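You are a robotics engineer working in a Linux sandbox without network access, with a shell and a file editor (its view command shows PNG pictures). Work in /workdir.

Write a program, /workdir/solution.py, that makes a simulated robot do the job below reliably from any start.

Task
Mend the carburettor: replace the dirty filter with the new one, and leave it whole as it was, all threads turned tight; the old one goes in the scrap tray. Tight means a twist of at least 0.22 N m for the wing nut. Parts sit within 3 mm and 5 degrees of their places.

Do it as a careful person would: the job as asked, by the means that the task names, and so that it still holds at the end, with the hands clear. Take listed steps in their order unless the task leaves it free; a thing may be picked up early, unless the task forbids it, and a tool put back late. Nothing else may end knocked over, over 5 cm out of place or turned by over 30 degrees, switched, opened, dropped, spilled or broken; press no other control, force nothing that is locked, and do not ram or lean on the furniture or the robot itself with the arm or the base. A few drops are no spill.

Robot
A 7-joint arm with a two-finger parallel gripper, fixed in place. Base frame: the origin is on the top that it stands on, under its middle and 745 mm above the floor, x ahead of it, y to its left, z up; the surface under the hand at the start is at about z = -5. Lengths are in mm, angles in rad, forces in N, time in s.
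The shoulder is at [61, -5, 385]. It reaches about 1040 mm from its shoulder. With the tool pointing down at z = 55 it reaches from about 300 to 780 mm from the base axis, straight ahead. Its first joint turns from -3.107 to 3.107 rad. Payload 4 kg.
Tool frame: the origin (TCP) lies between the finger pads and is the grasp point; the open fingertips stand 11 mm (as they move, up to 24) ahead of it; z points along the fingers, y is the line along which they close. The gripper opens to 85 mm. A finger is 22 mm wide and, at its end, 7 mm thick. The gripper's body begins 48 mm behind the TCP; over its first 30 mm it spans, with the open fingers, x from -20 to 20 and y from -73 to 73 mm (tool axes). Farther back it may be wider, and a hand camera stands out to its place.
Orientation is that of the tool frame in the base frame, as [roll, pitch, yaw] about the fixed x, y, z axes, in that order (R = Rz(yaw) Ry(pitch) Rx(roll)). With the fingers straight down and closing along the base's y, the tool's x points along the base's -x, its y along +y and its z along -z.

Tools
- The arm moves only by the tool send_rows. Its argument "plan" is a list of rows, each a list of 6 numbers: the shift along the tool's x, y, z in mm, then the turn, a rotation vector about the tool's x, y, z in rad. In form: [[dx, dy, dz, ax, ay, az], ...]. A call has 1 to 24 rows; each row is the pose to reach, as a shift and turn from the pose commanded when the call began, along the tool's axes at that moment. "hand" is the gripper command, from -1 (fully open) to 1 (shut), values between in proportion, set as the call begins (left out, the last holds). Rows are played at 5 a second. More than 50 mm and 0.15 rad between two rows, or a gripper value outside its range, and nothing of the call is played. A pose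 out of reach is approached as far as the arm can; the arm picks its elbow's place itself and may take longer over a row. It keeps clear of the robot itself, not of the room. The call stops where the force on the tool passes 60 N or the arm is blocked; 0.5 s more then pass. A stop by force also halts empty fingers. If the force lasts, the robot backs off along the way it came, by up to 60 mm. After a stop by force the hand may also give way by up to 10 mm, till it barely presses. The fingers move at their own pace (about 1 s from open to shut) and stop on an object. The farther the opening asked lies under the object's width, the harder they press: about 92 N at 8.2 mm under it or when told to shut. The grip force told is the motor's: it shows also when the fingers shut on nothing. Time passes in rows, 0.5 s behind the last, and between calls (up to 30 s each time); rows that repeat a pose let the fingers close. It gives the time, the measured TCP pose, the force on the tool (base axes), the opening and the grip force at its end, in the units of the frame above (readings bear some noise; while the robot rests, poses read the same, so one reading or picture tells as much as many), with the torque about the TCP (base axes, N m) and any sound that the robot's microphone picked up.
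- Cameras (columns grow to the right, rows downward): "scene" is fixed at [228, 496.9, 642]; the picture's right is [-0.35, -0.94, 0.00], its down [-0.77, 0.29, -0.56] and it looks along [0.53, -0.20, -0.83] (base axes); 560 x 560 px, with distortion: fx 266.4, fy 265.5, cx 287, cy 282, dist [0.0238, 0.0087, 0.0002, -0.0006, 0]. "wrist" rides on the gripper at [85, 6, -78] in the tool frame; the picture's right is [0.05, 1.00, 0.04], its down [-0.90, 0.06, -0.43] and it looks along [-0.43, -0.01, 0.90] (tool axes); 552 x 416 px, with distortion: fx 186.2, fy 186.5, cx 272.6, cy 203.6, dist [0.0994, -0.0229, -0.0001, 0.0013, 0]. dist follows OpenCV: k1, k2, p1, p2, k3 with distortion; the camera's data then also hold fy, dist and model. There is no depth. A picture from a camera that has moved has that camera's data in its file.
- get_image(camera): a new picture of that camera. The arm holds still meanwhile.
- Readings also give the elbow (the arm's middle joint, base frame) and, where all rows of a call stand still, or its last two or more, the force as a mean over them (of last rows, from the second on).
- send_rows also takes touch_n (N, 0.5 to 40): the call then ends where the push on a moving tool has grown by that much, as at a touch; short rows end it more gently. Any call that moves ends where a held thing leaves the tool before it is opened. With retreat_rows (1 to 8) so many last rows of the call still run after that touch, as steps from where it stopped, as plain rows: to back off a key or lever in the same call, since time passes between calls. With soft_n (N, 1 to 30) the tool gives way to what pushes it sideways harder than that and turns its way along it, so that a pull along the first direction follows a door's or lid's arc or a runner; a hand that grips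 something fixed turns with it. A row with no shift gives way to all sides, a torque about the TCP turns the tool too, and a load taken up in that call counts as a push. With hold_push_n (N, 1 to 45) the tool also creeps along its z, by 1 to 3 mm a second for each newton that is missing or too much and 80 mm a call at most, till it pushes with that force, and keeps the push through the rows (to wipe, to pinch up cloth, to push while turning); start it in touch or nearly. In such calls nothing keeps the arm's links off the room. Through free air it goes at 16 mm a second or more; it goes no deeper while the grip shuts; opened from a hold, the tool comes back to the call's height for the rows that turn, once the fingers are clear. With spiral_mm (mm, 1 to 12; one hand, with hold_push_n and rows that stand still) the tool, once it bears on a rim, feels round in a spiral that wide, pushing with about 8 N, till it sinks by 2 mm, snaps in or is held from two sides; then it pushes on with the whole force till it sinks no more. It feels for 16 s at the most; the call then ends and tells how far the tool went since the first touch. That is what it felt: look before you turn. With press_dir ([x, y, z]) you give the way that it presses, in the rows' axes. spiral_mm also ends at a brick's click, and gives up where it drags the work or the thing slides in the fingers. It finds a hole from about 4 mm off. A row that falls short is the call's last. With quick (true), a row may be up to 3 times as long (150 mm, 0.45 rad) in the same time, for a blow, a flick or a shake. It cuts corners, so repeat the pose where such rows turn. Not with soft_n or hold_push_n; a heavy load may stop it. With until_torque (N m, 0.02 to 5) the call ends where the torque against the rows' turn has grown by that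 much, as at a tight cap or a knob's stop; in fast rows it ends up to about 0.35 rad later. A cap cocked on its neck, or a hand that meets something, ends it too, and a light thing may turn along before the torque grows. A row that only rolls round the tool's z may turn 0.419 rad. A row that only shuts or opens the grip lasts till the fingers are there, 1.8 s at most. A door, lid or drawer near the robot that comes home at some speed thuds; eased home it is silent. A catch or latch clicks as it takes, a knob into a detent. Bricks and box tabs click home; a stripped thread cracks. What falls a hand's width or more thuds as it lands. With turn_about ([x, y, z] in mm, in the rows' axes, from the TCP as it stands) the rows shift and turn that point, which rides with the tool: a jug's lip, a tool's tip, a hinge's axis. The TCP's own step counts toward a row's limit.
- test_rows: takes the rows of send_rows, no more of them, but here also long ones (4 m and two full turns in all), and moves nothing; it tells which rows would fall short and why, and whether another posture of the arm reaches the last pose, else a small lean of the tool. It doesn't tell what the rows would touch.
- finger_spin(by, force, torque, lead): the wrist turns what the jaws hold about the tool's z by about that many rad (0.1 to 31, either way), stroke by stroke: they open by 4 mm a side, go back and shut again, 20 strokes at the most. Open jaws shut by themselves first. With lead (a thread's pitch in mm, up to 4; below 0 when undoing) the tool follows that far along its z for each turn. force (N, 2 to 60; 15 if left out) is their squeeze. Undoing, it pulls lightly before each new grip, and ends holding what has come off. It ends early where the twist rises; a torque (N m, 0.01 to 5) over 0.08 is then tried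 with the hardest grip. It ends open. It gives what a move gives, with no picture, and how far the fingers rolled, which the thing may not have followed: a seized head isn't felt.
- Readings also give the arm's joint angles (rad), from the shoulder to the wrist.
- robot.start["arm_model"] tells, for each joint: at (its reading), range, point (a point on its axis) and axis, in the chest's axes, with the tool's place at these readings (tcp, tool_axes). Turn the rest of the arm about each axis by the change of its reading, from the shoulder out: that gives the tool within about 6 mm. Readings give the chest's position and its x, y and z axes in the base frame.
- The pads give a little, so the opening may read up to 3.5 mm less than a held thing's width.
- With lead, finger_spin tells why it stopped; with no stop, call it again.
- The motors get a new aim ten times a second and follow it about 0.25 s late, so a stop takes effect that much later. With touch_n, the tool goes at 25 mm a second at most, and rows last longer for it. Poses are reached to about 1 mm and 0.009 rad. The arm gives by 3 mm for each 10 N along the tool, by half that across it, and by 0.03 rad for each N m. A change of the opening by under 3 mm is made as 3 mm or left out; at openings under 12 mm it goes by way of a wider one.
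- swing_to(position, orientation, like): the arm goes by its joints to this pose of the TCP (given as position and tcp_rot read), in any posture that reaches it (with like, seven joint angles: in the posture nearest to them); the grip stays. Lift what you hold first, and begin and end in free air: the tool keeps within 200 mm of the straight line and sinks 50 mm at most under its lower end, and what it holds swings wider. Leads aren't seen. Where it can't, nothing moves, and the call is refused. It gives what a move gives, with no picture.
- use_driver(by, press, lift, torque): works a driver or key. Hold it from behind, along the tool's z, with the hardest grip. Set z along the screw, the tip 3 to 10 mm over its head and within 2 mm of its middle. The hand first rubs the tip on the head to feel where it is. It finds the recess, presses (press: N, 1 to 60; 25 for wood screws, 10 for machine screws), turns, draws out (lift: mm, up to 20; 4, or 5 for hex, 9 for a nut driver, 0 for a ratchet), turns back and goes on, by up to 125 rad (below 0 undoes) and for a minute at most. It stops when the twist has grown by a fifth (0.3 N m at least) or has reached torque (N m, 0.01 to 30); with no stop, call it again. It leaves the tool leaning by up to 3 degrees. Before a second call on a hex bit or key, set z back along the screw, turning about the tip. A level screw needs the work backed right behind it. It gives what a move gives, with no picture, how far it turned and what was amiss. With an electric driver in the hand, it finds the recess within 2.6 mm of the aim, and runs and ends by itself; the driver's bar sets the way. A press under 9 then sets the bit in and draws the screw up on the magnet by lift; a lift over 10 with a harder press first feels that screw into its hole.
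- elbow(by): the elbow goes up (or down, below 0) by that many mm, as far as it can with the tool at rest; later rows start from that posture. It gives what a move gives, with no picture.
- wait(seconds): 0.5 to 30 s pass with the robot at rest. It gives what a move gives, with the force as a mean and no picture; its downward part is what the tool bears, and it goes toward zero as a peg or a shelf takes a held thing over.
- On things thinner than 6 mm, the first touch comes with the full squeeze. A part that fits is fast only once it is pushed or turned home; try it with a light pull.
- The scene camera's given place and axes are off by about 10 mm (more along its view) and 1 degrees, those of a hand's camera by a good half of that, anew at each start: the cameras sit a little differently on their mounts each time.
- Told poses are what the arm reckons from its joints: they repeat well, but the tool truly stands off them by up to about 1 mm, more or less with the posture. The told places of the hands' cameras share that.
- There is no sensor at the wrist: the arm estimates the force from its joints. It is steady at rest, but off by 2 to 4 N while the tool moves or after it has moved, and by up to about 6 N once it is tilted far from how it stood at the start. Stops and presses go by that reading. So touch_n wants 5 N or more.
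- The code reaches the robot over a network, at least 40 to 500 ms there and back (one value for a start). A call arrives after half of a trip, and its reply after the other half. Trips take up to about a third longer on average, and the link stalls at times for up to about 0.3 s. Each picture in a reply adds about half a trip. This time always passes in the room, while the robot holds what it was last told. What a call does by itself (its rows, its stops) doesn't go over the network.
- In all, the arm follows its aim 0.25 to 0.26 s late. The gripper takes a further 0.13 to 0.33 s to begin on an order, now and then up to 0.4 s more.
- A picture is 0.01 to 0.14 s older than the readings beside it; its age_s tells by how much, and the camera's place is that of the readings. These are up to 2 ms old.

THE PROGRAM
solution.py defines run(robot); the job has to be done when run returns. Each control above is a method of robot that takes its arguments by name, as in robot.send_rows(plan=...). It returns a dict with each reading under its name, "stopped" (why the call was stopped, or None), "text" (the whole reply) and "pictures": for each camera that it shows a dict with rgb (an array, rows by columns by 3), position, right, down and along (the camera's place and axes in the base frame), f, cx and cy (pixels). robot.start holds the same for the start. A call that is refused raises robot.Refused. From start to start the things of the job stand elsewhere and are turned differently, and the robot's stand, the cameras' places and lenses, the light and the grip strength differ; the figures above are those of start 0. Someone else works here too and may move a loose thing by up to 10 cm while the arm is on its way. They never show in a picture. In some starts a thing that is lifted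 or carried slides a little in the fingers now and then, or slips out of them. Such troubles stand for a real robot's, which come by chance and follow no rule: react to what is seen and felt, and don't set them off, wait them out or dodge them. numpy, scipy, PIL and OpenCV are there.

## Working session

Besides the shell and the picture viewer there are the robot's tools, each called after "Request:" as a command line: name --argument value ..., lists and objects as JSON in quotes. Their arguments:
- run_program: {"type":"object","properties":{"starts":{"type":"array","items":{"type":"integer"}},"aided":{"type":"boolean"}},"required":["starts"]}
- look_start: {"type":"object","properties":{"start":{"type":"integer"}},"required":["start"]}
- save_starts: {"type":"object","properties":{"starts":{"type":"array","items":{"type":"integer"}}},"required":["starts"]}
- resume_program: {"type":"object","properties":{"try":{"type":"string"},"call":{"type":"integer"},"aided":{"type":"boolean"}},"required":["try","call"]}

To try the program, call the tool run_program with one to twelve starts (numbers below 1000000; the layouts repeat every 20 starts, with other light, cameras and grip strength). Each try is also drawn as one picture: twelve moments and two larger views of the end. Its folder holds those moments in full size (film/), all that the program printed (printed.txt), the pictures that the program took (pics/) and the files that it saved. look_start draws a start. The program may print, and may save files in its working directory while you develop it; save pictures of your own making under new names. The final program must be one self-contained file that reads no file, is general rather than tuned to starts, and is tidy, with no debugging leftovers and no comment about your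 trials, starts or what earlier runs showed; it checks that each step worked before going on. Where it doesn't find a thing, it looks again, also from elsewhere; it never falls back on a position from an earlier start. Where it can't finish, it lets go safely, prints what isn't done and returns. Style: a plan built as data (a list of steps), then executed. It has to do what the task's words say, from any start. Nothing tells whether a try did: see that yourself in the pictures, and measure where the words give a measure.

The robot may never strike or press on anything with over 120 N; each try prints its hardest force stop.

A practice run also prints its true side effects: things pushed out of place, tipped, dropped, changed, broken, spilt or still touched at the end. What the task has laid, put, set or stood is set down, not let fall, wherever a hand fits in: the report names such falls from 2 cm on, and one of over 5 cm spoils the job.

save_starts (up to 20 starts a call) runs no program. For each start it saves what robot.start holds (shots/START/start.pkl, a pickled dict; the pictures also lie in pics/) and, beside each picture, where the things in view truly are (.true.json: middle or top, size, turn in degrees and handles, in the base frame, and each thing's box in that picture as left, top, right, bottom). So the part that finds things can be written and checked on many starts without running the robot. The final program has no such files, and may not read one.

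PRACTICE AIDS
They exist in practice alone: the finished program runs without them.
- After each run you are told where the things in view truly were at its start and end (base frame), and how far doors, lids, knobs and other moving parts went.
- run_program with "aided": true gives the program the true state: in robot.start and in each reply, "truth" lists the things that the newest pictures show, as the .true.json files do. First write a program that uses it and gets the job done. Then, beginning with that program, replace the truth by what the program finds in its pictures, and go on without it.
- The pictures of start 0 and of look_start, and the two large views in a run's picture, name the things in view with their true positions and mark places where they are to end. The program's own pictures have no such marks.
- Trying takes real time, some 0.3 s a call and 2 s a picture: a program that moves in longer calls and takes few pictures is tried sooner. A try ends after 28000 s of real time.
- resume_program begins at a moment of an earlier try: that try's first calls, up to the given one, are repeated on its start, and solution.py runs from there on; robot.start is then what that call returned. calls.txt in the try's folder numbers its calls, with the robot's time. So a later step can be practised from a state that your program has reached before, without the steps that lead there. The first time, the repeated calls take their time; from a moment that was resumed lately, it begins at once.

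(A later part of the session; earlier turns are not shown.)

```bash
cd /workdir && ls && ls dev src && wc -l src/* && cat src/a_geometry.py src/b_fit.py
```

```text
dev
pics
runs
shots
solution.py
src
start0
dev:
build.sh
cal.pkl
calib.py
data.py
e.sh
e1.py
e2.py
e3.py
e4.py
e5.py
e6.py
e7.py
e8.py
e9.py
ed.py
hook.py
lib0.py
lib1.py
mont.py
n1.py
pics.py
quiet.py
r1.py
r2.py
resume.py
t.sh
x1.py

src:
a_geometry.py
b_fit.py
c_lid.py
d_nut.py
e_ring.py
f_bench.py
g_arm.py
h_parts.py
i_job.py
  210 src/a_geometry.py
   74 src/b_fit.py
  100 src/c_lid.py
   59 src/d_nut.py
   57 src/e_ring.py
  120 src/f_bench.py
  165 src/g_arm.py
  329 src/h_parts.py
  580 src/i_job.py
 1694 total
"""Replace the carburettor's dirty air filter with the new one.

Lengths are in mm, angles in rad and places in the base frame. The job is the list PLAN at the
end of the file; each step is a method of Job that checks its own result.
"""
from contextlib import suppress
from dataclasses import dataclass, field, replace
from itertools import product

import cv2
import numpy as np
from scipy import ndimage
from scipy.optimize import least_squares
from scipy.spatial.transform import Rotation

PI = np.pi
UP = np.array([0.0, 0.0, 1.0])


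class Trouble(Exception):
    """A step can't be finished."""


# ---------------------------------------------------------------------------------- geometry

def wrap(angle, period=2 * PI):
    return (angle + period / 2) % period - period / 2


def either_way(step, count):
    """Multiples of a step on both sides of zero, the smallest first."""
    return sorted(np.arange(-count, count + 1) * step, key=abs)


def turn(vector):
    return Rotation.from_rotvec(vector).as_matrix()


def turn_vector(rot):
    return Rotation.from_matrix(rot).as_rotvec()


def yawed(angle):
    return turn(UP * angle)


def toward(angle):
    return np.array([np.cos(angle), np.sin(angle), 0.0])


def at_height(point, z):
    return np.array([point[0], point[1], z], float)


def length(vector):
    return np.linalg.norm(vector, axis=-1)


@dataclass(frozen=True)
class Pose:
    """A place with axes; a part's pose also holds its size relative to its drawing."""
    p: np.ndarray
    rot: np.ndarray = field(default_factory=lambda: np.eye(3))
    scale: float = 1.0

    @property
    def yaw(self):
        flip = 1.0 if self.rot[2, 2] >= 0 else -1.0
        return np.arctan2(self.rot[1, 0] - flip * self.rot[0, 1],
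                          self.rot[0, 0] + flip * self.rot[1, 1])

    @property
    def tilt(self):
        return np.arccos(min(1.0, abs(self.rot[2, 2])))

    def out(self, points):
        return self.p + self.scale * np.asarray(points, float) @ self.rot.T

    def into(self, points):
        return (np.asarray(points, float) - self.p) @ self.rot / self.scale

    def carry(self, inner):
        return Pose(self.p + self.rot @ inner.p, self.rot @ inner.rot, inner.scale)

    def seen_from(self, frame):
        return Pose(frame.rot.T @ (self.p - frame.p), frame.rot.T @ self.rot, self.scale)

    def shifted(self, by):
        return replace(self, p=self.p + by)

    def raised_to(self, z):
        return replace(self, p=at_height(self.p, z))

    def turned(self, vector, about=None):
        about = self.p if about is None else about
        rot = turn(vector)
        return Pose(about + rot @ (self.p - about), rot @ self.rot, self.scale)


ORIGIN = Pose(np.zeros(3))


def flat(point, yaw, scale=1.0):
    return Pose(np.array(point, float), yawed(yaw), scale)


def pointing_down(point, yaw, lean=0.0):
    """The tool with its camera on the side of yaw, leant about its closing line."""
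    return Pose(np.array(point, float), yawed(yaw) @ np.diag([1.0, -1, -1]) @ turn([0, lean, 0]))


def tool_for(goal, held):
    """The tool's pose that brings a part, held as given, to its goal."""
    rot = goal.rot @ held.rot.T
    return Pose(goal.p - rot @ held.p, rot)


def grid(half_x, half_y, step):
    """Points of the plane z = 0 around the origin, by rows of y."""
    xs, ys = (np.arange(-round(h / step), round(h / step) + 1) * step for h in (half_x, half_y))
    x, y = np.meshgrid(xs, ys)
    return np.stack([x, y, np.zeros(x.shape)], axis=-1)


def spine_distance(points, half_spine):
    """Distance from the middle line of an oval with straight sides."""
    return np.hypot(np.maximum(np.abs(points[..., 0]) - half_spine, 0), points[..., 1])


def oval(half_spine, radius, count):
    """Evenly spread points of such an oval, and the outward normals there."""
    arc, side = PI * radius, 2 * half_spine
    along = (np.arange(count) * 2 * (arc + side) / count + arc / 2) % (2 * (arc + side))
    sign = np.where(along < arc + side, 1.0, -1.0)[:, None]
    along %= arc + side
    angle = np.minimum(along, arc) / radius - PI / 2
    normals = np.stack([np.cos(angle), np.sin(angle), 0 * angle], axis=-1)
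    spine = np.outer(half_spine - np.maximum(along - arc, 0), [1, 0, 0])
    return sign * (spine + radius * normals), sign * normals


# ---------------------------------------------------------------------------------- pictures

class View:
    """A wrist picture; mount is the camera's shift and turn off its told place, in tool axes."""

    def __init__(self, picture, tool, opening, mount):
        self.rgb = np.asarray(picture["rgb"], np.float32)
        self.tool, self.opening = tool, opening
        self.lens = np.array([[picture["f"], 0, picture["cx"]],
                              [0, picture.get("fy", picture["f"]), picture["cy"]], [0, 0, 1]])
        self.dist = np.array(picture.get("dist", np.zeros(5)), float)
        axes = np.column_stack([picture[key] for key in ("right", "down", "along")])
        self.told = Pose(np.array(picture["position"], float), turn(turn_vector(axes)))
        self.camera = self.mounted(mount)

    def mounted(self, mount):
        return self.told.shifted(self.tool.rot @ mount[:3]).turned(self.tool.rot @ mount[3:])

    def pixels(self, points):
        local = self.camera.into(points)
        depth = np.maximum(local[..., 2], 1e-3)
        x, y = local[..., 0] / depth, local[..., 1] / depth
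        r2 = np.minimum(x * x + y * y, 3.0)
        k1, k2, p1, p2, k3 = self.dist
        gain = 1 + r2 * (k1 + r2 * (k2 + r2 * k3))
        u = x * gain + 2 * p1 * x * y + p2 * (r2 + 2 * x * x)
        v = y * gain + p1 * (r2 + 2 * y * y) + 2 * p2 * x * y
        found = np.stack([u, v], axis=-1) * np.diag(self.lens)[:2] + self.lens[:2, 2]
        return np.where((r2 < 3.0)[..., None], found, -1000.0)

    def sample(self, points, image=None):
        """The picture's values where these points appear."""
        image = self.rgb if image is None else image
        where = self.pixels(points).astype(np.float32)
        table = where.reshape(-1, where.shape[-2], 2)
        values = cv2.remap(image, table, None, cv2.INTER_LINEAR, borderMode=cv2.BORDER_REPLICATE)
        return values.reshape(where.shape[:-1] + image.shape[2:])

    def shows(self, points):
        """Whether these points lie in the picture and not behind the hand."""
        where = self.pixels(points)
        size = np.array(self.rgb.shape[1::-1])
        visible = ((where > 1) & (where < size - 2)).all(axis=-1)
        eye = self.tool.into(self.camera.p)
        rays = self.tool.into(points) - eye
        for plane in (-13.0, 0.0, 13.0, 22.0):
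            share = (plane - eye[0]) / np.minimum(rays[..., 0], -1e-6)
            side = np.abs(eye[1] + share * rays[..., 1]) - self.opening / 2
            behind = tip_reach(self.opening) - eye[2] - share * rays[..., 2]
            pad = (behind > -2.5) & (side > -2) & (side < 10 + 0.5 * behind) & (plane < 20)
            link = (behind > 28) & (side > -2 - 0.9 * np.maximum(behind - 36, 0)) & (side < behind)
            visible &= ~((pad | link) & (share < 1))
        return visible

    def onto_level(self, points, z):
        """Where the lines of sight through these points meet the level z."""
        rays = np.asarray(points, float) - self.camera.p
        return self.camera.p + rays * (z - self.camera.p[2]) / rays[..., 2:]


def tip_reach(opening):
    """How far the fingertips stand ahead of the TCP at this opening."""
    return np.sqrt(57.15 ** 2 - (opening / 2 - 6) ** 2) - 32.9


def blur(image, sigma):
    return cv2.GaussianBlur(np.asarray(image, np.float32), (0, 0), sigma)


@dataclass
class Marks:
    """Short pieces of a part's lines (point and direction), and the rays they were seen along."""
    view: View
    points: np.ndarray
    tangents: np.ndarray
    rays: np.ndarray

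    @classmethod
    def seen(cls, view, pose, points, normals, offsets):
        rays = view.camera.into(pose.out(points + normals * offsets[:, None]))
        return cls(view, points, np.cross(UP, normals), rays / length(rays)[:, None])

    def misses(self, pose, mount=None):
        """By how many pixels each ray misses its line."""
        camera = self.view.camera if mount is None else self.view.mounted(mount)
        across = np.cross(pose.out(self.points) - camera.p, self.tangents @ pose.rot.T)
        return self.view.lens[0, 0] * np.sum(across @ camera.rot * self.rays, 1) / length(across)


def freedom(xy=0.0, z=0.0, tilt=0.0, yaw=0.0, scale=0.0):
    """How far a fit may be expected to move a pose."""
    return np.array([xy, xy, z, tilt, tilt, yaw, scale], float)


def adjust(pose, marks, free, mount_free=None, frame=None):
    """Fit a pose to the marks, and with mount_free also the camera's mount.

    The pose's freedom holds along and about the frame's axes, or else about its own origin.
    """
    spread = np.r_[free, np.zeros(6) if mount_free is None else mount_free]
    loose, frame = spread > 0, frame or Pose(pose.p)

    def unpack(values):
        change = np.zeros(13)
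        change[loose] = values * spread[loose]
        moved = pose.turned(frame.rot @ change[3:6], frame.p).shifted(frame.rot @ change[:3])
        return (replace(moved, scale=pose.scale * np.exp(change[6])),
                None if mount_free is None else change[7:])

    def residuals(values):
        guess = unpack(values)
        misses = np.concatenate([m.misses(*guess) for m in marks])
        return np.r_[np.sign(misses) * np.sqrt(np.log1p((misses / 0.6) ** 2)), values]

    return unpack(least_squares(residuals, np.zeros(loose.sum()), max_nfev=30).x)


def support(pose, marks, tolerance=1.0):
    """How many marks agree with the pose."""
    return int(sum((np.abs(m.misses(pose)) < tolerance).sum() for m in marks))


def profiles(view, pose, points, normals, offsets, image=None):
    """The picture along short lines across a part's edges, and which of them are in sight."""
    lines = pose.out(points[:, None] + normals[:, None] * offsets[:, None])
    return view.sample(lines, image), view.shows(lines[:, [0, len(offsets) // 2, -1]]).all(axis=1)


def peak_places(curves, offsets):
    """The place and height of each curve's highest point, finer than the sampling."""
    rows = np.arange(len(curves))
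    best = np.argmax(curves[:, 1:-1], axis=1) + 1
    left, top, right = (curves[rows, best + k] for k in (-1, 0, 1))
    nudge = np.clip((right - left) / np.maximum(2 * (2 * top - left - right), 1e-6), -1, 1)
    return offsets[best] + nudge * (offsets[1] - offsets[0]), top


def peaks(score, spacing, count):
    """Row and column of the highest local maxima."""
    tops = np.argwhere(score == ndimage.maximum_filter(score, spacing))
    return [tuple(t) for t in tops[np.argsort(-score[tuple(tops.T)])[:count]]]
```

```bash
cd /workdir && cat src/c_lid.py src/d_nut.py
```

```text
# ---------------------------------------------------------------------------------- the lid
# Its origin is the middle of its flat top, with x toward one of its holes.

LID_SPINE, LID_RADIUS, LID_SKIRT = 38.5, 56.5, 8.5
LID_HEIGHT = 118.9
STUD_OFFSET = 57.9
KNOB_HALF, KNOB_HEIGHT = np.array([17.5, 12.0]), 15.5
STRIPES = ((25.1, 73.7), (33.7, 65.0), (42.4, 56.0))
STRIPE_WIDTH = 3.2


def redness(view):
    return view.rgb[..., 0] - view.rgb[..., 1]


def stripe_pattern(points):
    x, y = np.abs(points[..., 0]), np.abs(points[..., 1])
    return sum(np.exp(-((y - offset) / (0.7 * STRIPE_WIDTH)) ** 2) * (x < half)
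               for offset, half in STRIPES).astype(np.float32)


def thin_red(view, points, step):
    """Thin red lines on a patch of a plane."""
    red = blur(view.sample(points, redness(view)), 0.7)
    size = int(7.5 / step) | 1
    disc = cv2.getStructuringElement(cv2.MORPH_ELLIPSE, (size, size))
    lines = np.minimum(cv2.morphologyEx(red, cv2.MORPH_TOPHAT, disc), 40)
    return (lines - blur(lines, 3.5 / step)) * view.shows(points)


def match_stripes(view, guess, reach, turns, sizes):
    """The best match of the stripes near a guess, as (score, pose)."""
    step, best = 1.25, (-1.0, guess)
    patterns = {size: stripe_pattern(grid(86 * size, 52 * size, step) / size) for size in sizes}
    patterns = {size: p - blur(p, 3.5 / step) for size, p in patterns.items()}
    for angle in turns:
        frame = guess.turned(guess.rot[:, 2] * angle)
        patch = grid(86 * max(sizes) + reach, 52 * max(sizes) + reach, step)
        lines = thin_red(view, frame.out(patch), step)
        for size, pattern in patterns.items():
            score = cv2.matchTemplate(lines, pattern, cv2.TM_CCORR_NORMED)
            _, top, _, where = cv2.minMaxLoc(score)
            if top > best[0]:
                shift = (np.array(where) - (np.array(score.shape[::-1]) - 1) / 2) * step
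                sight = frame.out([*shift, 0]) - view.camera.p
                best = (top, replace(frame, p=view.camera.p + sight / size))
    return best


def spot_lid(view, z, scale=1.0):
    """Search a whole picture for the lid near the level z; gives (score, pose)."""
    step = 1.5
    reach = 1.5 * (view.camera.p[2] - z)
    points = at_height(view.camera.p, z) + grid(reach, reach, step)
    lines = thin_red(view, points, step)
    dy, dx = np.gradient(lines)
    grain = [blur(cv2.resize(t, None, fx=0.25, fy=0.25, interpolation=cv2.INTER_AREA), 7)
             for t in (dy * dy - dx * dx, -2 * dx * dy)]
    found = []
    for cell in peaks(np.hypot(*grain), 9, 3):
        middle = points[tuple(np.minimum(np.array(cell) * 4 + 2, len(points) - 1))]
        guess = flat(middle, np.arctan2(grain[1][cell], grain[0][cell]) / 2, scale)
        found.append(match_stripes(view, guess, 40, np.arange(-3, 4) * 0.025,
                                   np.arange(0.88, 1.13, 0.03)))
    return max(found, key=lambda f: f[0])


def stripe_marks(view, pose):
    """Measure the stripes' middles and ends close to where the pose puts them."""
    red, offsets = redness(view), np.linspace(-4.4, 4.4, 23)
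    middles = np.array([[x, side * y, 0] for y, half in STRIPES for side in (-1, 1)
                        for x in np.linspace(6 - half, half - 6, 12)])
    across = np.tile([0.0, 1, 0], (len(middles), 1))
    cuts = [profiles(view, pose, middles + [dx, 0, 0], across, offsets, red) for dx in (-3, 0, 3)]
    curves = np.mean([c for c, _ in cuts], axis=0)
    curves -= np.maximum(curves[:, :8].min(axis=1), curves[:, -8:].min(axis=1))[:, None]
    heights = curves.max(axis=1)
    weights = np.maximum(curves - 0.3 * heights[:, None], 0) + 1e-9
    shifts = weights @ offsets / weights.sum(axis=1)
    good = cuts[0][1] & cuts[2][1] & (heights > 8)

    ends = np.array([[end * half, side * y, 0] for y, half in STRIPES
                     for side in (-1, 1) for end in (-1, 1)])
    along = np.sign(ends) * [1, 0, 0]
    curves, in_sight = profiles(view, pose, ends, along, offsets, red)
    falls = -ndimage.gaussian_filter1d(curves, 1.5, axis=1, order=1, mode="nearest")
    end_shifts, steepness = peak_places(falls, offsets)
    good = np.r_[good, in_sight & (steepness > 1.2)]
    return Marks.seen(view, pose, np.r_[middles, ends][good], np.r_[across, along][good],
                      np.r_[shifts, end_shifts][good])


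def fit_lid(view, pose, free):
    """Refine the lid's pose in one picture; gives the pose and its marks."""
    for _ in range(3):
        marks = stripe_marks(view, pose)
        pose, _ = adjust(pose, [marks], free)
    return pose, marks


# ---------------------------------------------------------------------------------- wing nuts
# A nut's origin is the middle of the top of its hub, with x along its wings.

NUT_HUB_HEIGHT, NUT_HUB_RADIUS, NUT_WING_RISE, NUT_REACH = 10.0, 6.5, 7.0, 16.0
NUT_STEP = 0.25


def bore_score(grey, step):
    """How much each place looks like a dark bore within a bright ring."""
    rises = []
    for angle in np.arange(16) * PI / 8:
        inner, outer = (cv2.warpAffine(grey, np.c_[np.eye(2), toward(angle)[:2] * radius / step],
                                       grey.shape[::-1], borderMode=cv2.BORDER_REPLICATE)
                        for radius in (2.3, 4.1))
        rises.append(outer - inner)
    rises = np.sort(rises, axis=0)
    return (rises[:6].mean(axis=0) + rises.mean(axis=0)) / 2


def find_bore(view, guess, allowed):
    """The nut's pose, moved within its plane onto the bore; gives (score, pose)."""
    points = guess.out(grid(15, 15, NUT_STEP))
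    grey = np.log(view.sample(points)[..., 2] + 20)
    score = blur(bore_score(grey, NUT_STEP), 1.0) * allowed(points) * (length(points - guess.p) < 10)
    cell = np.unravel_index(score.argmax(), score.shape)
    return score[cell], replace(guess, p=points[cell])


def find_wings(view, nut):
    """The nut's pose, turned onto its wings, from a picture taken above it."""
    angles = np.arange(0, 2 * PI, PI / 90)
    strip = grid(4, 3.5, 0.5) + [11, 0, 0]
    strip[..., 2] = np.interp(strip[..., 0], [6, 12], [0, NUT_WING_RISE - 2])
    points = nut.out(np.array([strip @ yawed(angle).T for angle in angles]))
    slopes = np.abs(np.diff(np.log(view.sample(points) + 20), axis=1)).mean(axis=-1)
    flanks = np.sqrt(np.minimum(slopes[:, 1:6].sum(axis=1), slopes[:, 8:13].sum(axis=1)))
    single = flanks.mean(axis=1)
    paired = ndimage.gaussian_filter1d(np.sqrt(single[:90] * single[90:]), 1.5, mode="wrap")
    return paired.max() - np.median(paired), nut.turned(nut.rot[:, 2] * angles[paired.argmax()])


def nut_slide(view, nut):
    """How far a gripped nut is clearly seen to have slid along the pads."""
    slides, image = np.arange(-9, 9.1, NUT_STEP), np.log(view.rgb + 10)
    middles = nut.p + slides[:, None, None] * view.tool.rot[:, 0]

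    def steps(radius, angles):
        rays = np.array([toward(side * a) for a in angles for side in (1, -1)]) @ view.tool.rot.T
        inner, outer = (view.sample(middles + rays * (radius + r) * nut.scale, image)
                        for r in (-0.8, 0.8))
        return np.tanh((outer - inner) / 0.4)

    bore = np.sort(steps(3.1, np.linspace(0.9, PI, 8)).mean(axis=-1))[:, :10].mean(axis=1)
    rim = np.sort(np.abs(steps(5.6, np.linspace(2.1, 2.6, 4))).mean(axis=-1))[:, :6].mean(axis=1)
    scores = (bore + rim) * (np.minimum(bore, rim) > 0.3)
    slide = 0.8 * (slides[scores.argmax()] - 0.5)
    return slide if scores.max() > 1.0 and abs(slide) > 1.5 else 0.0
```

```bash
cd /workdir && cat src/e_ring.py src/f_bench.py src/g_arm.py
```

```text
# ---------------------------------------------------------------------------------- filters
# A filter's origin is the middle of its top face, with x along its length.

RING_SPINE, RING_OUTER, RING_INNER, RING_HEIGHT = 38.5, 51.5, 31.5, 41.0
RING_MIDDLE = (RING_OUTER + RING_INNER) / 2


def edge_field(image, floor):
    """The direction of an image's edges as two channels, fading out where they are weak."""
    dy, dx = np.gradient(np.atleast_3d(blur(image, 0.8)), axis=(0, 1))
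    doubled = np.dstack([(dx * dx - dy * dy).sum(axis=-1), (2 * dx * dy).sum(axis=-1)])
    return (doubled / (length(doubled) + floor ** 2)[..., None]).astype(np.float32)


def match_rings(view, guess, reach, turns, count):
    """The best matches of a filter's outline near a guess."""
    step = 2.5
    points = guess.out(grid(reach + 100, reach + 100, step))
    edges = edge_field(view.sample(points), 8.0) * view.shows(points)[..., None]
    scores = []
    for angle in turns:
        off_middle = spine_distance(grid(100, 100, step) @ yawed(angle), RING_SPINE) - RING_MIDDLE
        band = np.clip((RING_OUTER - RING_MIDDLE - np.abs(off_middle)) / step + 0.5, 0, 1)
        scores.append(cv2.matchTemplate(edges, edge_field(band, 0.3), cv2.TM_CCORR))
    scores, middle = np.array(scores), (len(scores[0]) - 1) / 2
    return [replace(guess.turned(guess.rot[:, 2] * turns[scores[:, row, column].argmax()]),
                    p=guess.out([(column - middle) * step, (row - middle) * step, 0]))
            for row, column in peaks(scores.max(axis=0), 5, count)]


def ring_marks(view, pose, reach):
    """Measure the rounded edges of a filter's top face close to where the pose puts them."""
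    outer, outward = oval(RING_SPINE, RING_OUTER, 60)
    inner, inward = oval(RING_SPINE, RING_INNER, 40)
    points, normals = np.r_[outer, inner], np.r_[outward, -inward]
    offsets = np.arange(-9.0, reach + 1.1, 0.5)
    colours, in_sight = profiles(view, pose, points, normals, offsets)
    unlike = length(colours - np.median(colours[:, :8], axis=1, keepdims=True))
    rises = ndimage.gaussian_filter1d(unlike, 1.5, axis=1, order=1, mode="nearest")
    near = offsets >= -reach
    shifts, steepness = peak_places(rises[:, near], offsets[near])
    sights = pose.into(view.camera.p) - points
    shifts += 0.4 + 0.8 * np.minimum(np.sum(sights * normals, axis=1) / np.abs(sights[:, 2]), 0)
    good = in_sight & (steepness > 1.2)
    return Marks.seen(view, pose, points[good], normals[good], shifts[good]), in_sight.sum()


def fit_ring(view, pose, free, frame=None):
    """Refine a filter's pose; gives the share of its outline that agrees, and the pose."""
    for reach in (7, 5, 3, 4):
        marks, in_sight = ring_marks(view, pose, reach)
        pose, _ = adjust(pose, [marks], free, frame=frame)
    eye = pose.into(view.camera.p)
    agreeing = support(pose, [marks], 1.3 * view.lens[0, 0] / length(eye))
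    return agreeing / max(in_sight, 40) * (eye[2] > 0.3 * length(eye)), pose


# ---------------------------------------------------------------------------------- the bench

def tints(rgb):
    """Warmth and pinkness of colours, whatever their brightness."""
    red, green, blue = np.moveaxis(np.log(rgb + 3), -1, 0)
    return red - blue, red + blue - 2 * green


def opened(mask, size):
    disc = cv2.getStructuringElement(cv2.MORPH_ELLIPSE, (size, size))
    return cv2.morphologyEx(mask.astype(np.uint8), cv2.MORPH_OPEN, disc) > 0


def signed_distance(mask):
    return ndimage.distance_transform_edt(mask) - ndimage.distance_transform_edt(~mask)


class Bench:
    """The bench around the carburettor: its colour, where it is bare, and what else is on it."""
    STEP, HALF = np.array([4.0, 4.0, 10.0]), np.array([600.0, 440.0, 0.0])
    LOW, TALL = 60.0, 275.0

    def __init__(self, frame):
        self.frame, self.z = frame, frame.p[2]
        self.points = frame.out(grid(*self.HALF[:2], self.STEP[0]))
        self.grey = self.warmth = self.pinkness = self.colour = None
        self.room = self.edge = self.space = None

    def learn_colour(self, views):
        around = np.abs(length(self.points - self.frame.p) - 200) < 80
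        seen = [(view.sample(self.points), view.shows(self.points)) for view in views]
        self.grey = np.percentile(tints(np.concatenate([c[s] for c, s in seen]))[0], 15)
        near = np.concatenate([c[s & around] for c, s in seen])
        warmth, pinkness = tints(near)
        warm = warmth > (self.grey + np.median(warmth)) / 2 + 0.03
        self.colour = np.median(near[warm & (pinkness < np.percentile(pinkness[warm], 20) + 0.12)],
                                axis=0)
        self.warmth, self.pinkness = tints(self.colour)

    def compare(self, rgb):
        """Warmth from 0 (grey) to 1 (wood) and beyond, and pinkness above the wood's."""
        warmth, pinkness = tints(rgb)
        return (warmth - self.grey) / (self.warmth - self.grey), pinkness - self.pinkness

    def is_wood(self, rgb):
        warmth, pinkness = self.compare(rgb)
        return ((warmth > 0.62) & (warmth < 2.0) & (np.abs(pinkness) < 0.2)
                & (rgb[..., 0] > 0.45 * self.colour[0]))

    def chart(self, views, known):
        """Chart the room on the bench, and the space above things that are not in the list.

        Small ones count as low; broad ones count as leaflet stands, which rise toward the robot.
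        """
        votes = 0.0
        for view in views:
            hidden = np.any([thing.hides(view, self.points) for thing in known], axis=0)
            wood = opened(self.is_wood(view.sample(self.points, blur(view.rgb, 1.0))) | hidden, 7)
            nearness = np.exp(-length((self.points - view.camera.p)[..., :2]) / 100)
            votes += nearness * (view.shows(self.points) & ~hidden) * np.where(wood, 1, -2)
        ground = (votes > 0) | np.any([thing.outside(self.points) < 10 for thing in known], axis=0)
        labels, _ = ndimage.label(opened(ground, 7))
        ground = labels == labels[len(labels) // 2, labels.shape[1] // 2]
        outline = cv2.convexHull(np.argwhere(ground)[:, ::-1].astype(np.int32))
        inside = cv2.fillConvexPoly(np.zeros(ground.shape, np.uint8), outline, 1) > 0
        other = np.logical_or.accumulate(inside[::-1])[::-1] & ~ground & (votes < 0)
        self.edge = signed_distance(inside)[None] * self.STEP[0]
        self.room = signed_distance(inside & ~opened(~ground, 5))[None] * self.STEP[0]

        stands = ndimage.binary_dilation(opened(other, 29), iterations=9) & other
        depth = np.cumsum(stands[::-1], axis=0)[::-1] * self.STEP[0]
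        heights = np.where(stands, np.minimum(20 + 4 * depth, self.TALL),
                           opened(other, 9) * self.LOW)
        levels = np.arange(0, self.TALL + 100, self.STEP[2])[:, None, None]
        self.space = ndimage.distance_transform_edt(levels >= heights, self.STEP[::-1])

    def cells(self, points):
        return (self.frame.into(points) + self.HALF) / self.STEP

    def read(self, chart, points):
        cells = np.moveaxis(self.cells(points)[..., ::-1], -1, 0)
        return ndimage.map_coordinates(chart, cells, order=1, mode="nearest")

    def clearance(self, points):
        if self.space is None:
            return points[..., 2] - self.z - self.TALL
        return self.read(self.space, points) - 4


TRAY_HEIGHT, TRAY_FLOOR, TRAY_WALL = 30.0, 4.0, 4.0


def spot_trays(view, bench):
    """Red rectangles of a tray's size, each as the pose of its rim and its half sizes."""
    step = 2.0
    points = at_height(view.camera.p, bench.z + TRAY_HEIGHT) + grid(450, 450, step)
    warmth, pinkness = bench.compare(view.sample(points, blur(view.rgb, 1.0)))
    red = opened(ndimage.binary_fill_holes((warmth > 0.7) & (pinkness > 0.22) & view.shows(points)),
                 13)
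    for outline in cv2.findContours(red.astype(np.uint8), cv2.RETR_EXTERNAL,
                                    cv2.CHAIN_APPROX_SIMPLE)[0]:
        middle, sides, degrees = cv2.minAreaRect(outline)
        half = np.array([max(sides), min(sides)]) * step / 2 - 2.5
        if 95 < half[0] < 170 and 60 < half[1] < 120 and cv2.contourArea(outline) > 0.87 * np.prod(sides):
            yaw = np.radians(degrees) + (PI / 2 if sides[1] > sides[0] else 0)
            yield flat(points[0, 0] + np.r_[middle, 0] * step, yaw), half


def grey_specks(view, bench):
    """The middles of grey patches of a nut's size on the bench."""
    step, reach = 1.0, min(1.3 * (view.camera.p[2] - bench.z), 330)
    points = at_height(view.camera.p, bench.z + NUT_HUB_HEIGHT) + grid(reach, reach, step)
    warmth, _ = bench.compare(blur(view.sample(points), 1.5))
    labels, _ = ndimage.label(ndimage.binary_dilation(warmth < 0.55, iterations=3) | ~view.shows(points))
    patches = (points[box][labels[box] == label]
               for label, box in enumerate(ndimage.find_objects(labels), 1))
    return [patch.mean(axis=0) for patch in patches if 100 < len(patch) * step ** 2 < 1400
            and bench.read(bench.room, patch).max() > 0]


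# ---------------------------------------------------------------------------------- the arm

SHOULDER, WRIST_REACH, WRIST_BEHIND = np.array([60.0, 0.0, 385.0]), 721.0, 309.5
WIDE_OPEN, PAD_HALF = 85.0, 11.0


def azimuth(point):
    return np.arctan2(point[..., 1] - SHOULDER[1], point[..., 0] - SHOULDER[0])


def wrist_place(tool):
    return tool.out([0, 0, -WRIST_BEHIND])


def within_reach(tool, shifts=0.0):
    """Whether the arm takes this pose with ease, after each of the shifts."""
    wrist = wrist_place(tool) + shifts
    stretch, roll = length(wrist - SHOULDER), wrap(tool.yaw - azimuth(wrist))
    return (stretch < WRIST_REACH - 6) & (stretch > 300) & (np.abs(roll) < 2.3)


def drawn_in(tool):
    """The pose, moved toward the robot as far as the arm's reach asks for."""
    wrist = wrist_place(tool)
    reach = np.sqrt(WRIST_REACH ** 2 - (wrist - SHOULDER)[2] ** 2)
    return tool.shifted(-toward(azimuth(wrist)) * max(length((wrist - SHOULDER)[:2]) - reach, 0))


def pads_on(point, depth, yaw, lean, opening):
    """The tool with its pads on a point, and their lowest corner that much below it."""
    way = np.copysign(1, lean)
    aside = min(PAD_HALF, depth / np.tan(2 * abs(lean) + 1e-6))
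    corner = pointing_down(point - UP * depth - toward(yaw) * way * aside, yaw, lean)
    return replace(corner, p=corner.out([way * PAD_HALF, 0, -tip_reach(opening)]))


def hand_points(opening):
    """Corners of the fingers, the gripper's body, the camera and the wrist, in tool axes."""
    tip, half = tip_reach(opening), opening / 2
    slabs = [(-11, 11, half, tip), (-11, 11, half + 8, tip), (-13, 13, half + 14, tip - 20),
             (-18, 18, half + 26, tip - 42), (-20, 20, 63 + 0.12 * opening, -50),
             (-38, 38, 63, -90), (65, 102, 48, -70), (65, 108, 48, -105), (65, 102, 16, -70),
             (-45, 45, 45, -150), (-45, 45, 45, -220), (-55, 55, 55, -290)]
    return np.array([[x, side * y, z] for low, high, y, z in slabs
                     for x in (low, (low + high) / 2, high) for side in (-1, 1)])


class Arm:
    """Moves in base coordinates; aim follows the pose that the robot was last told."""

    def __init__(self, robot):
        self.robot = robot
        self.mount = np.zeros(6)
        self.note(robot.start)
        self.aim, self.asked = self.tool, WIDE_OPEN
        self.told_eye = self.tool.into(robot.start["pictures"]["wrist"]["position"])

    def note(self, reply):
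        self.tool = Pose(np.array(reply["position"], float),
                         Rotation.from_euler("xyz", reply["tcp_rot"]).as_matrix())
        self.opening, self.squeeze = reply["width"], reply["grip_force"]
        self.joints, self.twist = reply["joint angles"], reply["moment"][2]

    @property
    def eye(self):
        return self.told_eye + self.mount[:3]

    @property
    def gripping(self):
        return self.squeeze > 6 and self.opening > 1.5

    def look(self):
        picture = self.robot.get_image(camera="wrist")["pictures"]["wrist"]
        return View(picture, self.tool, self.opening, self.mount)

    def play(self, poses, opening=None, **options):
        """Send poses as rows; gives why the call was stopped, if it was."""
        steps = [pose.seen_from(self.aim) for pose in poses]
        if opening is not None:
            self.asked = opening
            options["hand"] = float(1 - 2 * opening / WIDE_OPEN)
        reply = self.robot.send_rows(plan=[np.r_[s.p, turn_vector(s.rot)].tolist() for s in steps],
                                     **options)
        self.note(reply)
        stopped = reply["stopped"] or ("out of reach" if "out of reach" in reply["text"] else "")
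        if "row's line" in stopped:
            way = poses[-1].p - self.aim.p
            self.aim = self.aim.shifted(way * (way @ (self.tool.p - self.aim.p)) / (way @ way + 1e-9))
        elif stopped or "hold_push_n" in options:
            self.aim = self.tool
        else:
            self.aim = poses[-1]
        return stopped

    def path(self, start, goal, step=40.0):
        """Poses on the straight way, rolling the way round that the last joint allows."""
        roll = wrap(goal.yaw - start.yaw)
        joint = self.joints[6] + roll - wrap(azimuth(goal.p) - azimuth(start.p))
        if abs(roll) > 0.2:
            roll += wrap(joint) - joint
        tip, way = turn_vector((yawed(roll) @ start.rot).T @ goal.rot), goal.p - start.p
        count = int(max(length(way) / step, (abs(roll) + length(tip)) / 0.14,
                        (length(way) + WRIST_BEHIND * abs(roll) * max(start.tilt, goal.tilt)) / 45,
                        (length(way) + WRIST_BEHIND * length(tip)) / 45)) + 1
        return [drawn_in(Pose(start.p + way * share,
                              yawed(roll * share) @ start.rot @ turn(tip * share)))
                for share in np.arange(1, count + 1) / count]

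    def follow(self, poses, opening=None, **options):
        """Play any number of poses; gives why they were stopped, if they were."""
        for first in range(0, len(poses), 24):
            stopped = self.play(poses[first:first + 24], opening, **options)
            if stopped:
                return stopped
        return ""

    def glide(self, goal, step=40.0, **options):
        poses = self.path(self.aim, goal, step)
        return self.follow(poses + poses[-1:], **options)

    def move(self, goal, step=40.0, exact=False, **options):
        """Go straight to a pose through free air, and make up for drift of the aim."""
        goal = drawn_in(goal)
        stopped = self.glide(goal, step, **options)
        drift = self.drift()
        if not stopped and drift.any():
            self.aim = self.aim.shifted(drift[:3]).turned(drift[3:])
            stopped = exact and self.glide(goal, step)
        if stopped:
            raise Trouble(stopped)
        if length(self.tool.p - goal.p) > 15:
            raise Trouble("the arm falls short")

    def drift(self):
        """How far the tool stands off the aim, where that is more than the arm's own steps."""
        error = np.r_[self.tool.p - self.aim.p, turn_vector(self.tool.rot @ self.aim.rot.T)]
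        grain = np.repeat([0.4, 0.004], 3)
        return np.where(np.abs(error) > 2 * grain, error - np.sign(error) * grain, 0.0)

    def feel(self, z, force=6.0):
        """Go slowly up or down to a height; tells whether something stopped the tool."""
        return bool(self.glide(self.aim.raised_to(z), 2.5, touch_n=force))

    def set_opening(self, opening):
        self.play([self.aim], opening)

    def roll(self, angle, rise=0.0, opening=None, pace=0.4, about=None, **options):
        """Turn about the vertical, after the fingers have gone to the opening."""
        count = int(abs(angle) / pace) + 1
        shares = np.arange(opening is None, count + 1) / count
        return self.follow([self.aim.turned(UP * angle * share, about).shifted(UP * rise * share)
                            for share in shares], opening, **options)

    def unwind(self):
        """Leave a posture in which the first joint faces backward, close to its end."""
        heading = float(azimuth(self.tool.p))
        if abs(wrap(self.joints[0] - heading)) > PI / 2:
            with suppress(self.robot.Refused):
                self.note(self.robot.swing_to(
                    position=self.aim.p.tolist(),
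                    orientation=Rotation.from_matrix(self.aim.rot).as_euler("xyz").tolist(),
                    like=[heading, 0.5, 0.0, 1.5, 0.0, 1.0, 0.0]))
                self.aim = self.tool
```

```bash
cd /workdir && cat src/h_parts.py
```

```text
# ---------------------------------------------------------------------------------- things

LEANS = (0.0, 0.15, 0.3, 0.45, 0.6)
ALONG_PADS = np.array([10, 0, 5, 0, 0.1, 0, 0])
ON_ITS_SIDE = turn([PI / 2, 0, 0])


@dataclass(eq=False)
class Thing:
    """Something to keep clear of: a prism with rounded corners, hollow if it has a wall."""
    name: str
    pose: Pose
    half: tuple
    radius: float
    above: float = 0.0
    below: float = 0.0
    wall: float = np.inf

    def outside(self, points):
        """Level distance from its outline."""
        pose = self.pose
        beyond = np.abs(flat(pose.p, pose.yaw, pose.scale).into(points)[..., :2]) - self.half
        core = length(np.maximum(beyond, 0)) + np.minimum(beyond.max(axis=-1), 0)
        return (core - self.radius) * pose.scale

    def span(self):
        """Its lowest and its highest level."""
        slant = np.sin(self.pose.tilt) * (self.half[0] + self.radius)
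        extent = np.cos(self.pose.tilt) * np.array([-self.below, self.above]) + [-slant, slant]
        return self.pose.p[2] + extent * self.pose.scale

    def clearance(self, points):
        gap, z, (low, high) = self.outside(points), points[..., 2], self.span()
        return np.max([gap, -gap - self.wall * self.pose.scale, z - high, low - z], axis=0)

    def hides(self, view, points):
        """Whether it stands between the camera and these points."""
        return np.any([(self.outside(view.onto_level(points, z)) < 4) & (points[..., 2] < z + 6)
                       for z in np.linspace(*self.span(), 3)], axis=0)

    def foot(self):
        return oval(self.half[0], self.radius, 20)[0] - UP * self.below


@dataclass(frozen=True)
class Grip:
    """The tool's pose in a part's axes; a rough grip will do to shift a part, not to fit it."""
    tool: Pose
    cost: float
    width: float
    open_to: float
    shut_to: float = 0.0
    rough: bool = False


class Part(Thing):
    """A thing to be handled.

    grips() gives the ways to hold it, spot() its rough poses in a whole picture, measure() its
    exact pose from above, and track() its pose at the fingers, be they open or shut on it.
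    """
    view_height = hover = None
    astray = False

    def stance(self):
        """Its pose at rest on a floor at the origin."""
        return Pose(UP * self.below * self.pose.scale, scale=self.pose.scale)


class Lid(Part):
    view_height, hover = 170.0, 16.0

    def __init__(self, pose):
        super().__init__("lid", pose, (LID_SPINE, 0), LID_RADIUS, 0.0, LID_SKIRT)

    def clearance(self, points):
        knob = Thing("knob", self.pose, KNOB_HALF, 0.0, KNOB_HEIGHT)
        return np.minimum(super().clearance(points), knob.clearance(points))

    def grips(self):
        for quarter, lean in product(range(4), LEANS):
            lengthwise = quarter % 2 == 0
            width = 2 * KNOB_HALF[int(lengthwise)] * self.pose.scale
            yield Grip(pads_on(UP * 10.5, 8.0, quarter * PI / 2, lean, width),
                       40 * lean + 12 * lengthwise, width, width + 19)

    def spot(self, view, scene):
        for height in (LID_SKIRT, LID_HEIGHT / 2, LID_HEIGHT):
            score, pose = spot_lid(view, scene.bench.z + height, self.pose.scale)
            if score > 0.4:
                yield pose

    def measure(self, view, guess, free=freedom(10, 10, 0.1, 0.1), frame=None):
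        axes = guess.rot.T[:2] if frame is None else frame.rot.T[1:2]
        for tip, axis in product(either_way(0.125, 6), axes):
            score, pose = match_stripes(view, guess.turned(axis * tip), 15,
                                        either_way(0.02, 3), (0.94, 0.97, 1.0, 1.03, 1.06))
            if score > 0.33:
                pose, marks = fit_lid(view, pose, free)
                if support(pose, [marks]) > max(20, 0.88 * len(marks.points)):
                    return pose
        return None

    def track(self, view, guess, held):
        """Where glare hides the stripes of a held lid, its knob has to be where it was."""
        pose = self.measure(view, guess, frame=view.tool)
        if pose is None and held:
            knob = guess.out(grid(*(KNOB_HALF - 4), 2) + UP * KNOB_HEIGHT)
            return guess if np.mean(view.sample(knob, redness(view)) > 15) > 0.9 else None
        return pose


class Filter(Part):
    view_height, hover = 180.0, 14.0

    def __init__(self, name, pose, new):
        super().__init__(name, pose, (RING_SPINE, 0), RING_OUTER, 2.0, RING_HEIGHT,
                         RING_OUTER - RING_INNER)
        self.new = new

    def grips(self):
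        width = self.wall * self.pose.scale
        for side, slant, way, lean in product((1, -1), either_way(0.5, 2), (1, -1), LEANS):
            outward = side * PI / 2 - side * slant
            wall = toward(outward) * RING_MIDDLE + [np.sign(slant) * RING_SPINE, 0, 0]
            yield Grip(pointing_down(wall * self.pose.scale, outward + way * PI / 2, lean),
                       40 * lean + 25 * abs(slant), width, width + 14, width - 7, bool(slant))

    def has_colour(self, view, pose, bench):
        colours = view.sample(pose.out(oval(RING_SPINE, RING_MIDDLE, 60)[0]))
        bright = colours[:, 0] > bench.colour[0] * 1.05
        return np.mean((bench.compare(colours)[0] > 1.2) & (bright == self.new)) > 0.55

    def spot(self, view, scene):
        for height in (RING_HEIGHT, (RING_HEIGHT + LID_HEIGHT) / 2, LID_HEIGHT):
            z = scene.bench.z + height * self.pose.scale
            below = flat(at_height(view.camera.p, z), 0.0, self.pose.scale)
            if view.camera.p[2] - z > 120:
                found = match_rings(view, below, 0.9 * (view.camera.p[2] - z),
                                    np.arange(30) * PI / 30, 5)
                yield from [p for p in found if self.has_colour(view, p, scene.bench)][:1]

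    def best_fit(self, view, guesses, free, frame=None):
        fits, enough = [], 0.64 if self.new else 0.52
        for guess in guesses:
            fits.append(fit_ring(view, guess, free, frame))
            if fits[-1][0] > enough + 0.1:
                break
        share, pose = max(fits, key=lambda f: f[0])
        return pose if share > enough else None

    def measure(self, view, guess):
        guesses = (guess.turned(guess.rot @ [roll, pitch, 0])
                   for roll, pitch in product(either_way(0.2, 2), repeat=2))
        pose = self.best_fit(view, guesses, freedom(10, 10, 0.1, 0.1))
        if pose and pose.tilt < 0.08:
            _, pose = fit_ring(view, flat(pose.p, pose.yaw, pose.scale), freedom(10, 10, 0, 0.1))
        return pose

    def track(self, view, guess, held):
        if not held:
            return self.best_fit(view, [guess], freedom(10, 0, 0, 0.01))
        tool = view.tool
        guesses = (guess.turned(tool.rot[:, 1] * pitch, tool.out([0, 0, 15]))
                   .shifted(tool.rot @ [slide, 0, sag])
                   for pitch, slide, sag in product(either_way(0.15, 5), either_way(9, 2), (0, 8)))
        return self.best_fit(view, guesses, ALONG_PADS, tool)


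class Nut(Part):
    view_height, hover = 125.0, 12.0

    def __init__(self, name, pose):
        super().__init__(name, pose, (0, 0), NUT_REACH, NUT_WING_RISE, NUT_HUB_HEIGHT)
        self.stud, self.threaded = pose.p, True

    @property
    def lying(self):
        return self.pose.tilt > PI / 4

    def stance(self):
        if self.lying:
            return Pose(UP * NUT_HUB_RADIUS * self.pose.scale, ON_ITS_SIDE, self.pose.scale)
        return super().stance()

    def grips(self):
        """Across its hub, or from wing tip to wing tip if it lies; or roughly, any way round."""
        hub, span = 2 * self.pose.scale * np.array([NUT_HUB_RADIUS, NUT_REACH])
        rest = self.stance()
        if self.lying:
            tips = at_height(rest.out(UP * NUT_TIP_RISE), 2.2)
            for yaw, lean in product((0.0, PI), (-0.62, -0.5, 0.95, 1.07)):
                yield Grip(pads_on(tips, 1.5, yaw, lean, span).seen_from(rest), 0.0,
                           span, span + 12, span - 5)
        else:
            for yaw in (0.0, PI):
                yield Grip(pointing_down(UP * NUT_GRIP_HEIGHT, yaw).seen_from(rest), 0.0, hub, 30.0)
        for yaw, lean in product(np.arange(12) * PI / 6, (0.0, 0.3, -0.3, 0.55, 0.75)):
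            skew = abs(np.sin(yaw))
            yield Grip(pads_on(UP * 6.5, 5.0, yaw, lean, hub).seen_from(rest),
                       3 + 20 * abs(lean) + 15 * skew, (hub + span) / 2,
                       30.0 + 12 * max(skew, self.lying), 8.0, True)

    def spot(self, view, scene):
        places = grey_specks(view, scene.bench)
        for place in sorted(places, key=lambda p: length((p - self.pose.p)[:2]))[:3]:
            yield flat(at_height(place, scene.bench.z + self.below * self.pose.scale), 0.0, self.pose.scale)

    def measure(self, view, guess):
        bore, pose = find_bore(view, guess, view.shows)
        wings, pose = find_wings(view, pose)
        return pose if bore > 0.12 and wings > 0.12 else None

    def track(self, view, guess, held):
        """It counts as unmoved where the picture can't tell."""
        if abs(guess.rot[:, 2] @ view.tool.rot[:, 2]) < 0.95:
            return guess
        if held:
            return guess.shifted(view.tool.rot[:, 0] * nut_slide(view, guess))
        bore, pose = find_bore(view, guess, view.shows)
        return pose if bore > 0.25 else guess


# ---------------------------------------------------------------------------------- the scene

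HERE = np.zeros((1, 3))


@dataclass
class Places:
    """Places for a part: one pose, the shifts that lead to each place, and the merit of each."""
    pose: Pose
    shifts: np.ndarray = field(default_factory=HERE.copy)
    merits: np.ndarray = 0.0


class Scene:
    """What stands where, and where the hand and the parts fit."""

    def __init__(self, bench, plate, things):
        self.bench, self.plate, self.things = bench, plate, [plate, *things]

    def clearance(self, points, ignore=None):
        """The least distance of each set of points from everything."""
        gaps = [thing.clearance(points) for thing in self.things if thing is not ignore]
        return np.min(gaps + [self.bench.clearance(points)], axis=(0, -1))

    def ease(self, part, grip, pose, shifts=HERE):
        """The room around the hand at a part, as far as it matters; -inf where there is none."""
        tool = pose.carry(grip.tool)
        reached, room = within_reach(tool, shifts), np.zeros(len(shifts))
        forearm = np.array([[0, -back, 0.8 * back - 60] for back in (80, 160)])
        points = np.r_[tool.out(hand_points(grip.open_to)),
                       wrist_place(tool) + forearm @ self.bench.frame.rot.T]
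        beyond_fingers = length(points - tool.p) > 60
        if reached.any() and points[beyond_fingers, 2].min() > self.bench.z + 14:
            room[reached] = np.minimum(self.clearance(points + shifts[reached, None], part), 25)
        return np.where(room > 1, 10 * np.sqrt(np.abs(room)), -np.inf)

    def best_place(self, part, grip, options):
        """The best of the places for a part that is gripped like this, as (merit, pose)."""
        best = (-np.inf, None)
        for places in options:
            merits = places.merits + self.ease(part, grip, places.pose, places.shifts)
            if merits.max() > best[0]:
                best = (merits.max(), places.pose.shifted(places.shifts[merits.argmax()]))
        return best

    def handling(self, part, grips, options):
        """The best of the grips and the best of the places to bring a part to, or None twice."""
        best = (-np.inf, None, None)
        for grip in grips:
            at_start = self.ease(part, grip, part.pose)[0] - grip.cost
            if np.isfinite(at_start):
                merit, goal = self.best_place(part, grip, options)
                if at_start + merit > best[0]:
                    best = (at_start + merit, grip, goal)
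        return best[1:]

    def free_places(self, part, stance, next_grips=()):
        """Places on the bare bench for a part to wait, if need be for one of these grips."""
        bench, options = self.bench, []
        shifts = grid(360, 240, 12).reshape(-1, 3) @ bench.frame.rot.T
        far = np.maximum(length((bench.frame.p + shifts - SHOULDER)[:, :2]) - 620, 0)
        for yaw in bench.frame.yaw + np.arange(16) * PI / 8:
            pose = flat(bench.frame.p, yaw).carry(stance)
            feet = pose.out(np.r_[part.foot(), part.foot()[::2] / 2]) + shifts[:, None]
            margins = np.min([thing.outside(feet) for thing in self.things if thing is not part]
                             + [bench.read(bench.room, feet)], axis=(0, -1))
            merits = (10 * np.sqrt(np.clip(margins, 0, 60)) - 0.03 * length(shifts) - 0.1 * far
                      + 0.2 * np.minimum(bench.read(bench.edge, pose.p + shifts), 130))
            merits[margins < 3] = -np.inf
            if next_grips:
                merits += np.max([self.ease(part, g, pose, shifts) - g.cost for g in next_grips], 0)
            chosen = np.argsort(-merits)[:min(np.isfinite(merits).sum(), 400)]
            if len(chosen):
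                options.append(Places(pose, shifts[chosen], merits[chosen]))
        return options

    def way_out(self, part, points):
        """The least level shift that brings these points out from under the carburettor."""
        under = points[points[:, 2] < self.plate.span()[0]]
        for distance in range(0, 80, 4):
            shifts = np.array([toward(angle) * distance for angle in np.arange(16) * PI / 8])
            out = (self.plate.outside(under + shifts[:, None]) > 6).all(axis=1)
            if out.any():
                return shifts[out][self.clearance(points + shifts[out, None], part).argmax()]
        raise Trouble(f"the {part.name} is caught under the carburettor")

    def vantage(self, point, height, eye):
        """A pose of the open hand with its camera as nearly as can be that high over the point."""
        outward, best_lean = azimuth(point), 0.25 if height > 150 else 0.0

        def cost(choice):
            lift, pull, swing, lean = choice
            off_middle = lean - best_lean - np.arctan2(pull, height + lift)
            return np.abs([lift, pull, swing, off_middle]) @ [1, 3, 20, 150]

        choices = product((0, 25, 50, 90, 140, 220), (-30, 0, 30, 60, 100, 150, 220, 300),
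                          either_way(0.7, 3), (0.0, 0.12, 0.25, 0.4, 0.55))
        for lift, pull, swing, lean in sorted(choices, key=cost):
            camera = pointing_down(point + UP * (height + lift) - toward(outward) * pull,
                                   outward + swing, lean)
            tool = replace(camera, p=camera.out(-eye))
            if within_reach(tool) and self.clearance(tool.out(hand_points(WIDE_OPEN))) > 18:
                return tool
        raise Trouble("there is no place to look from")
```

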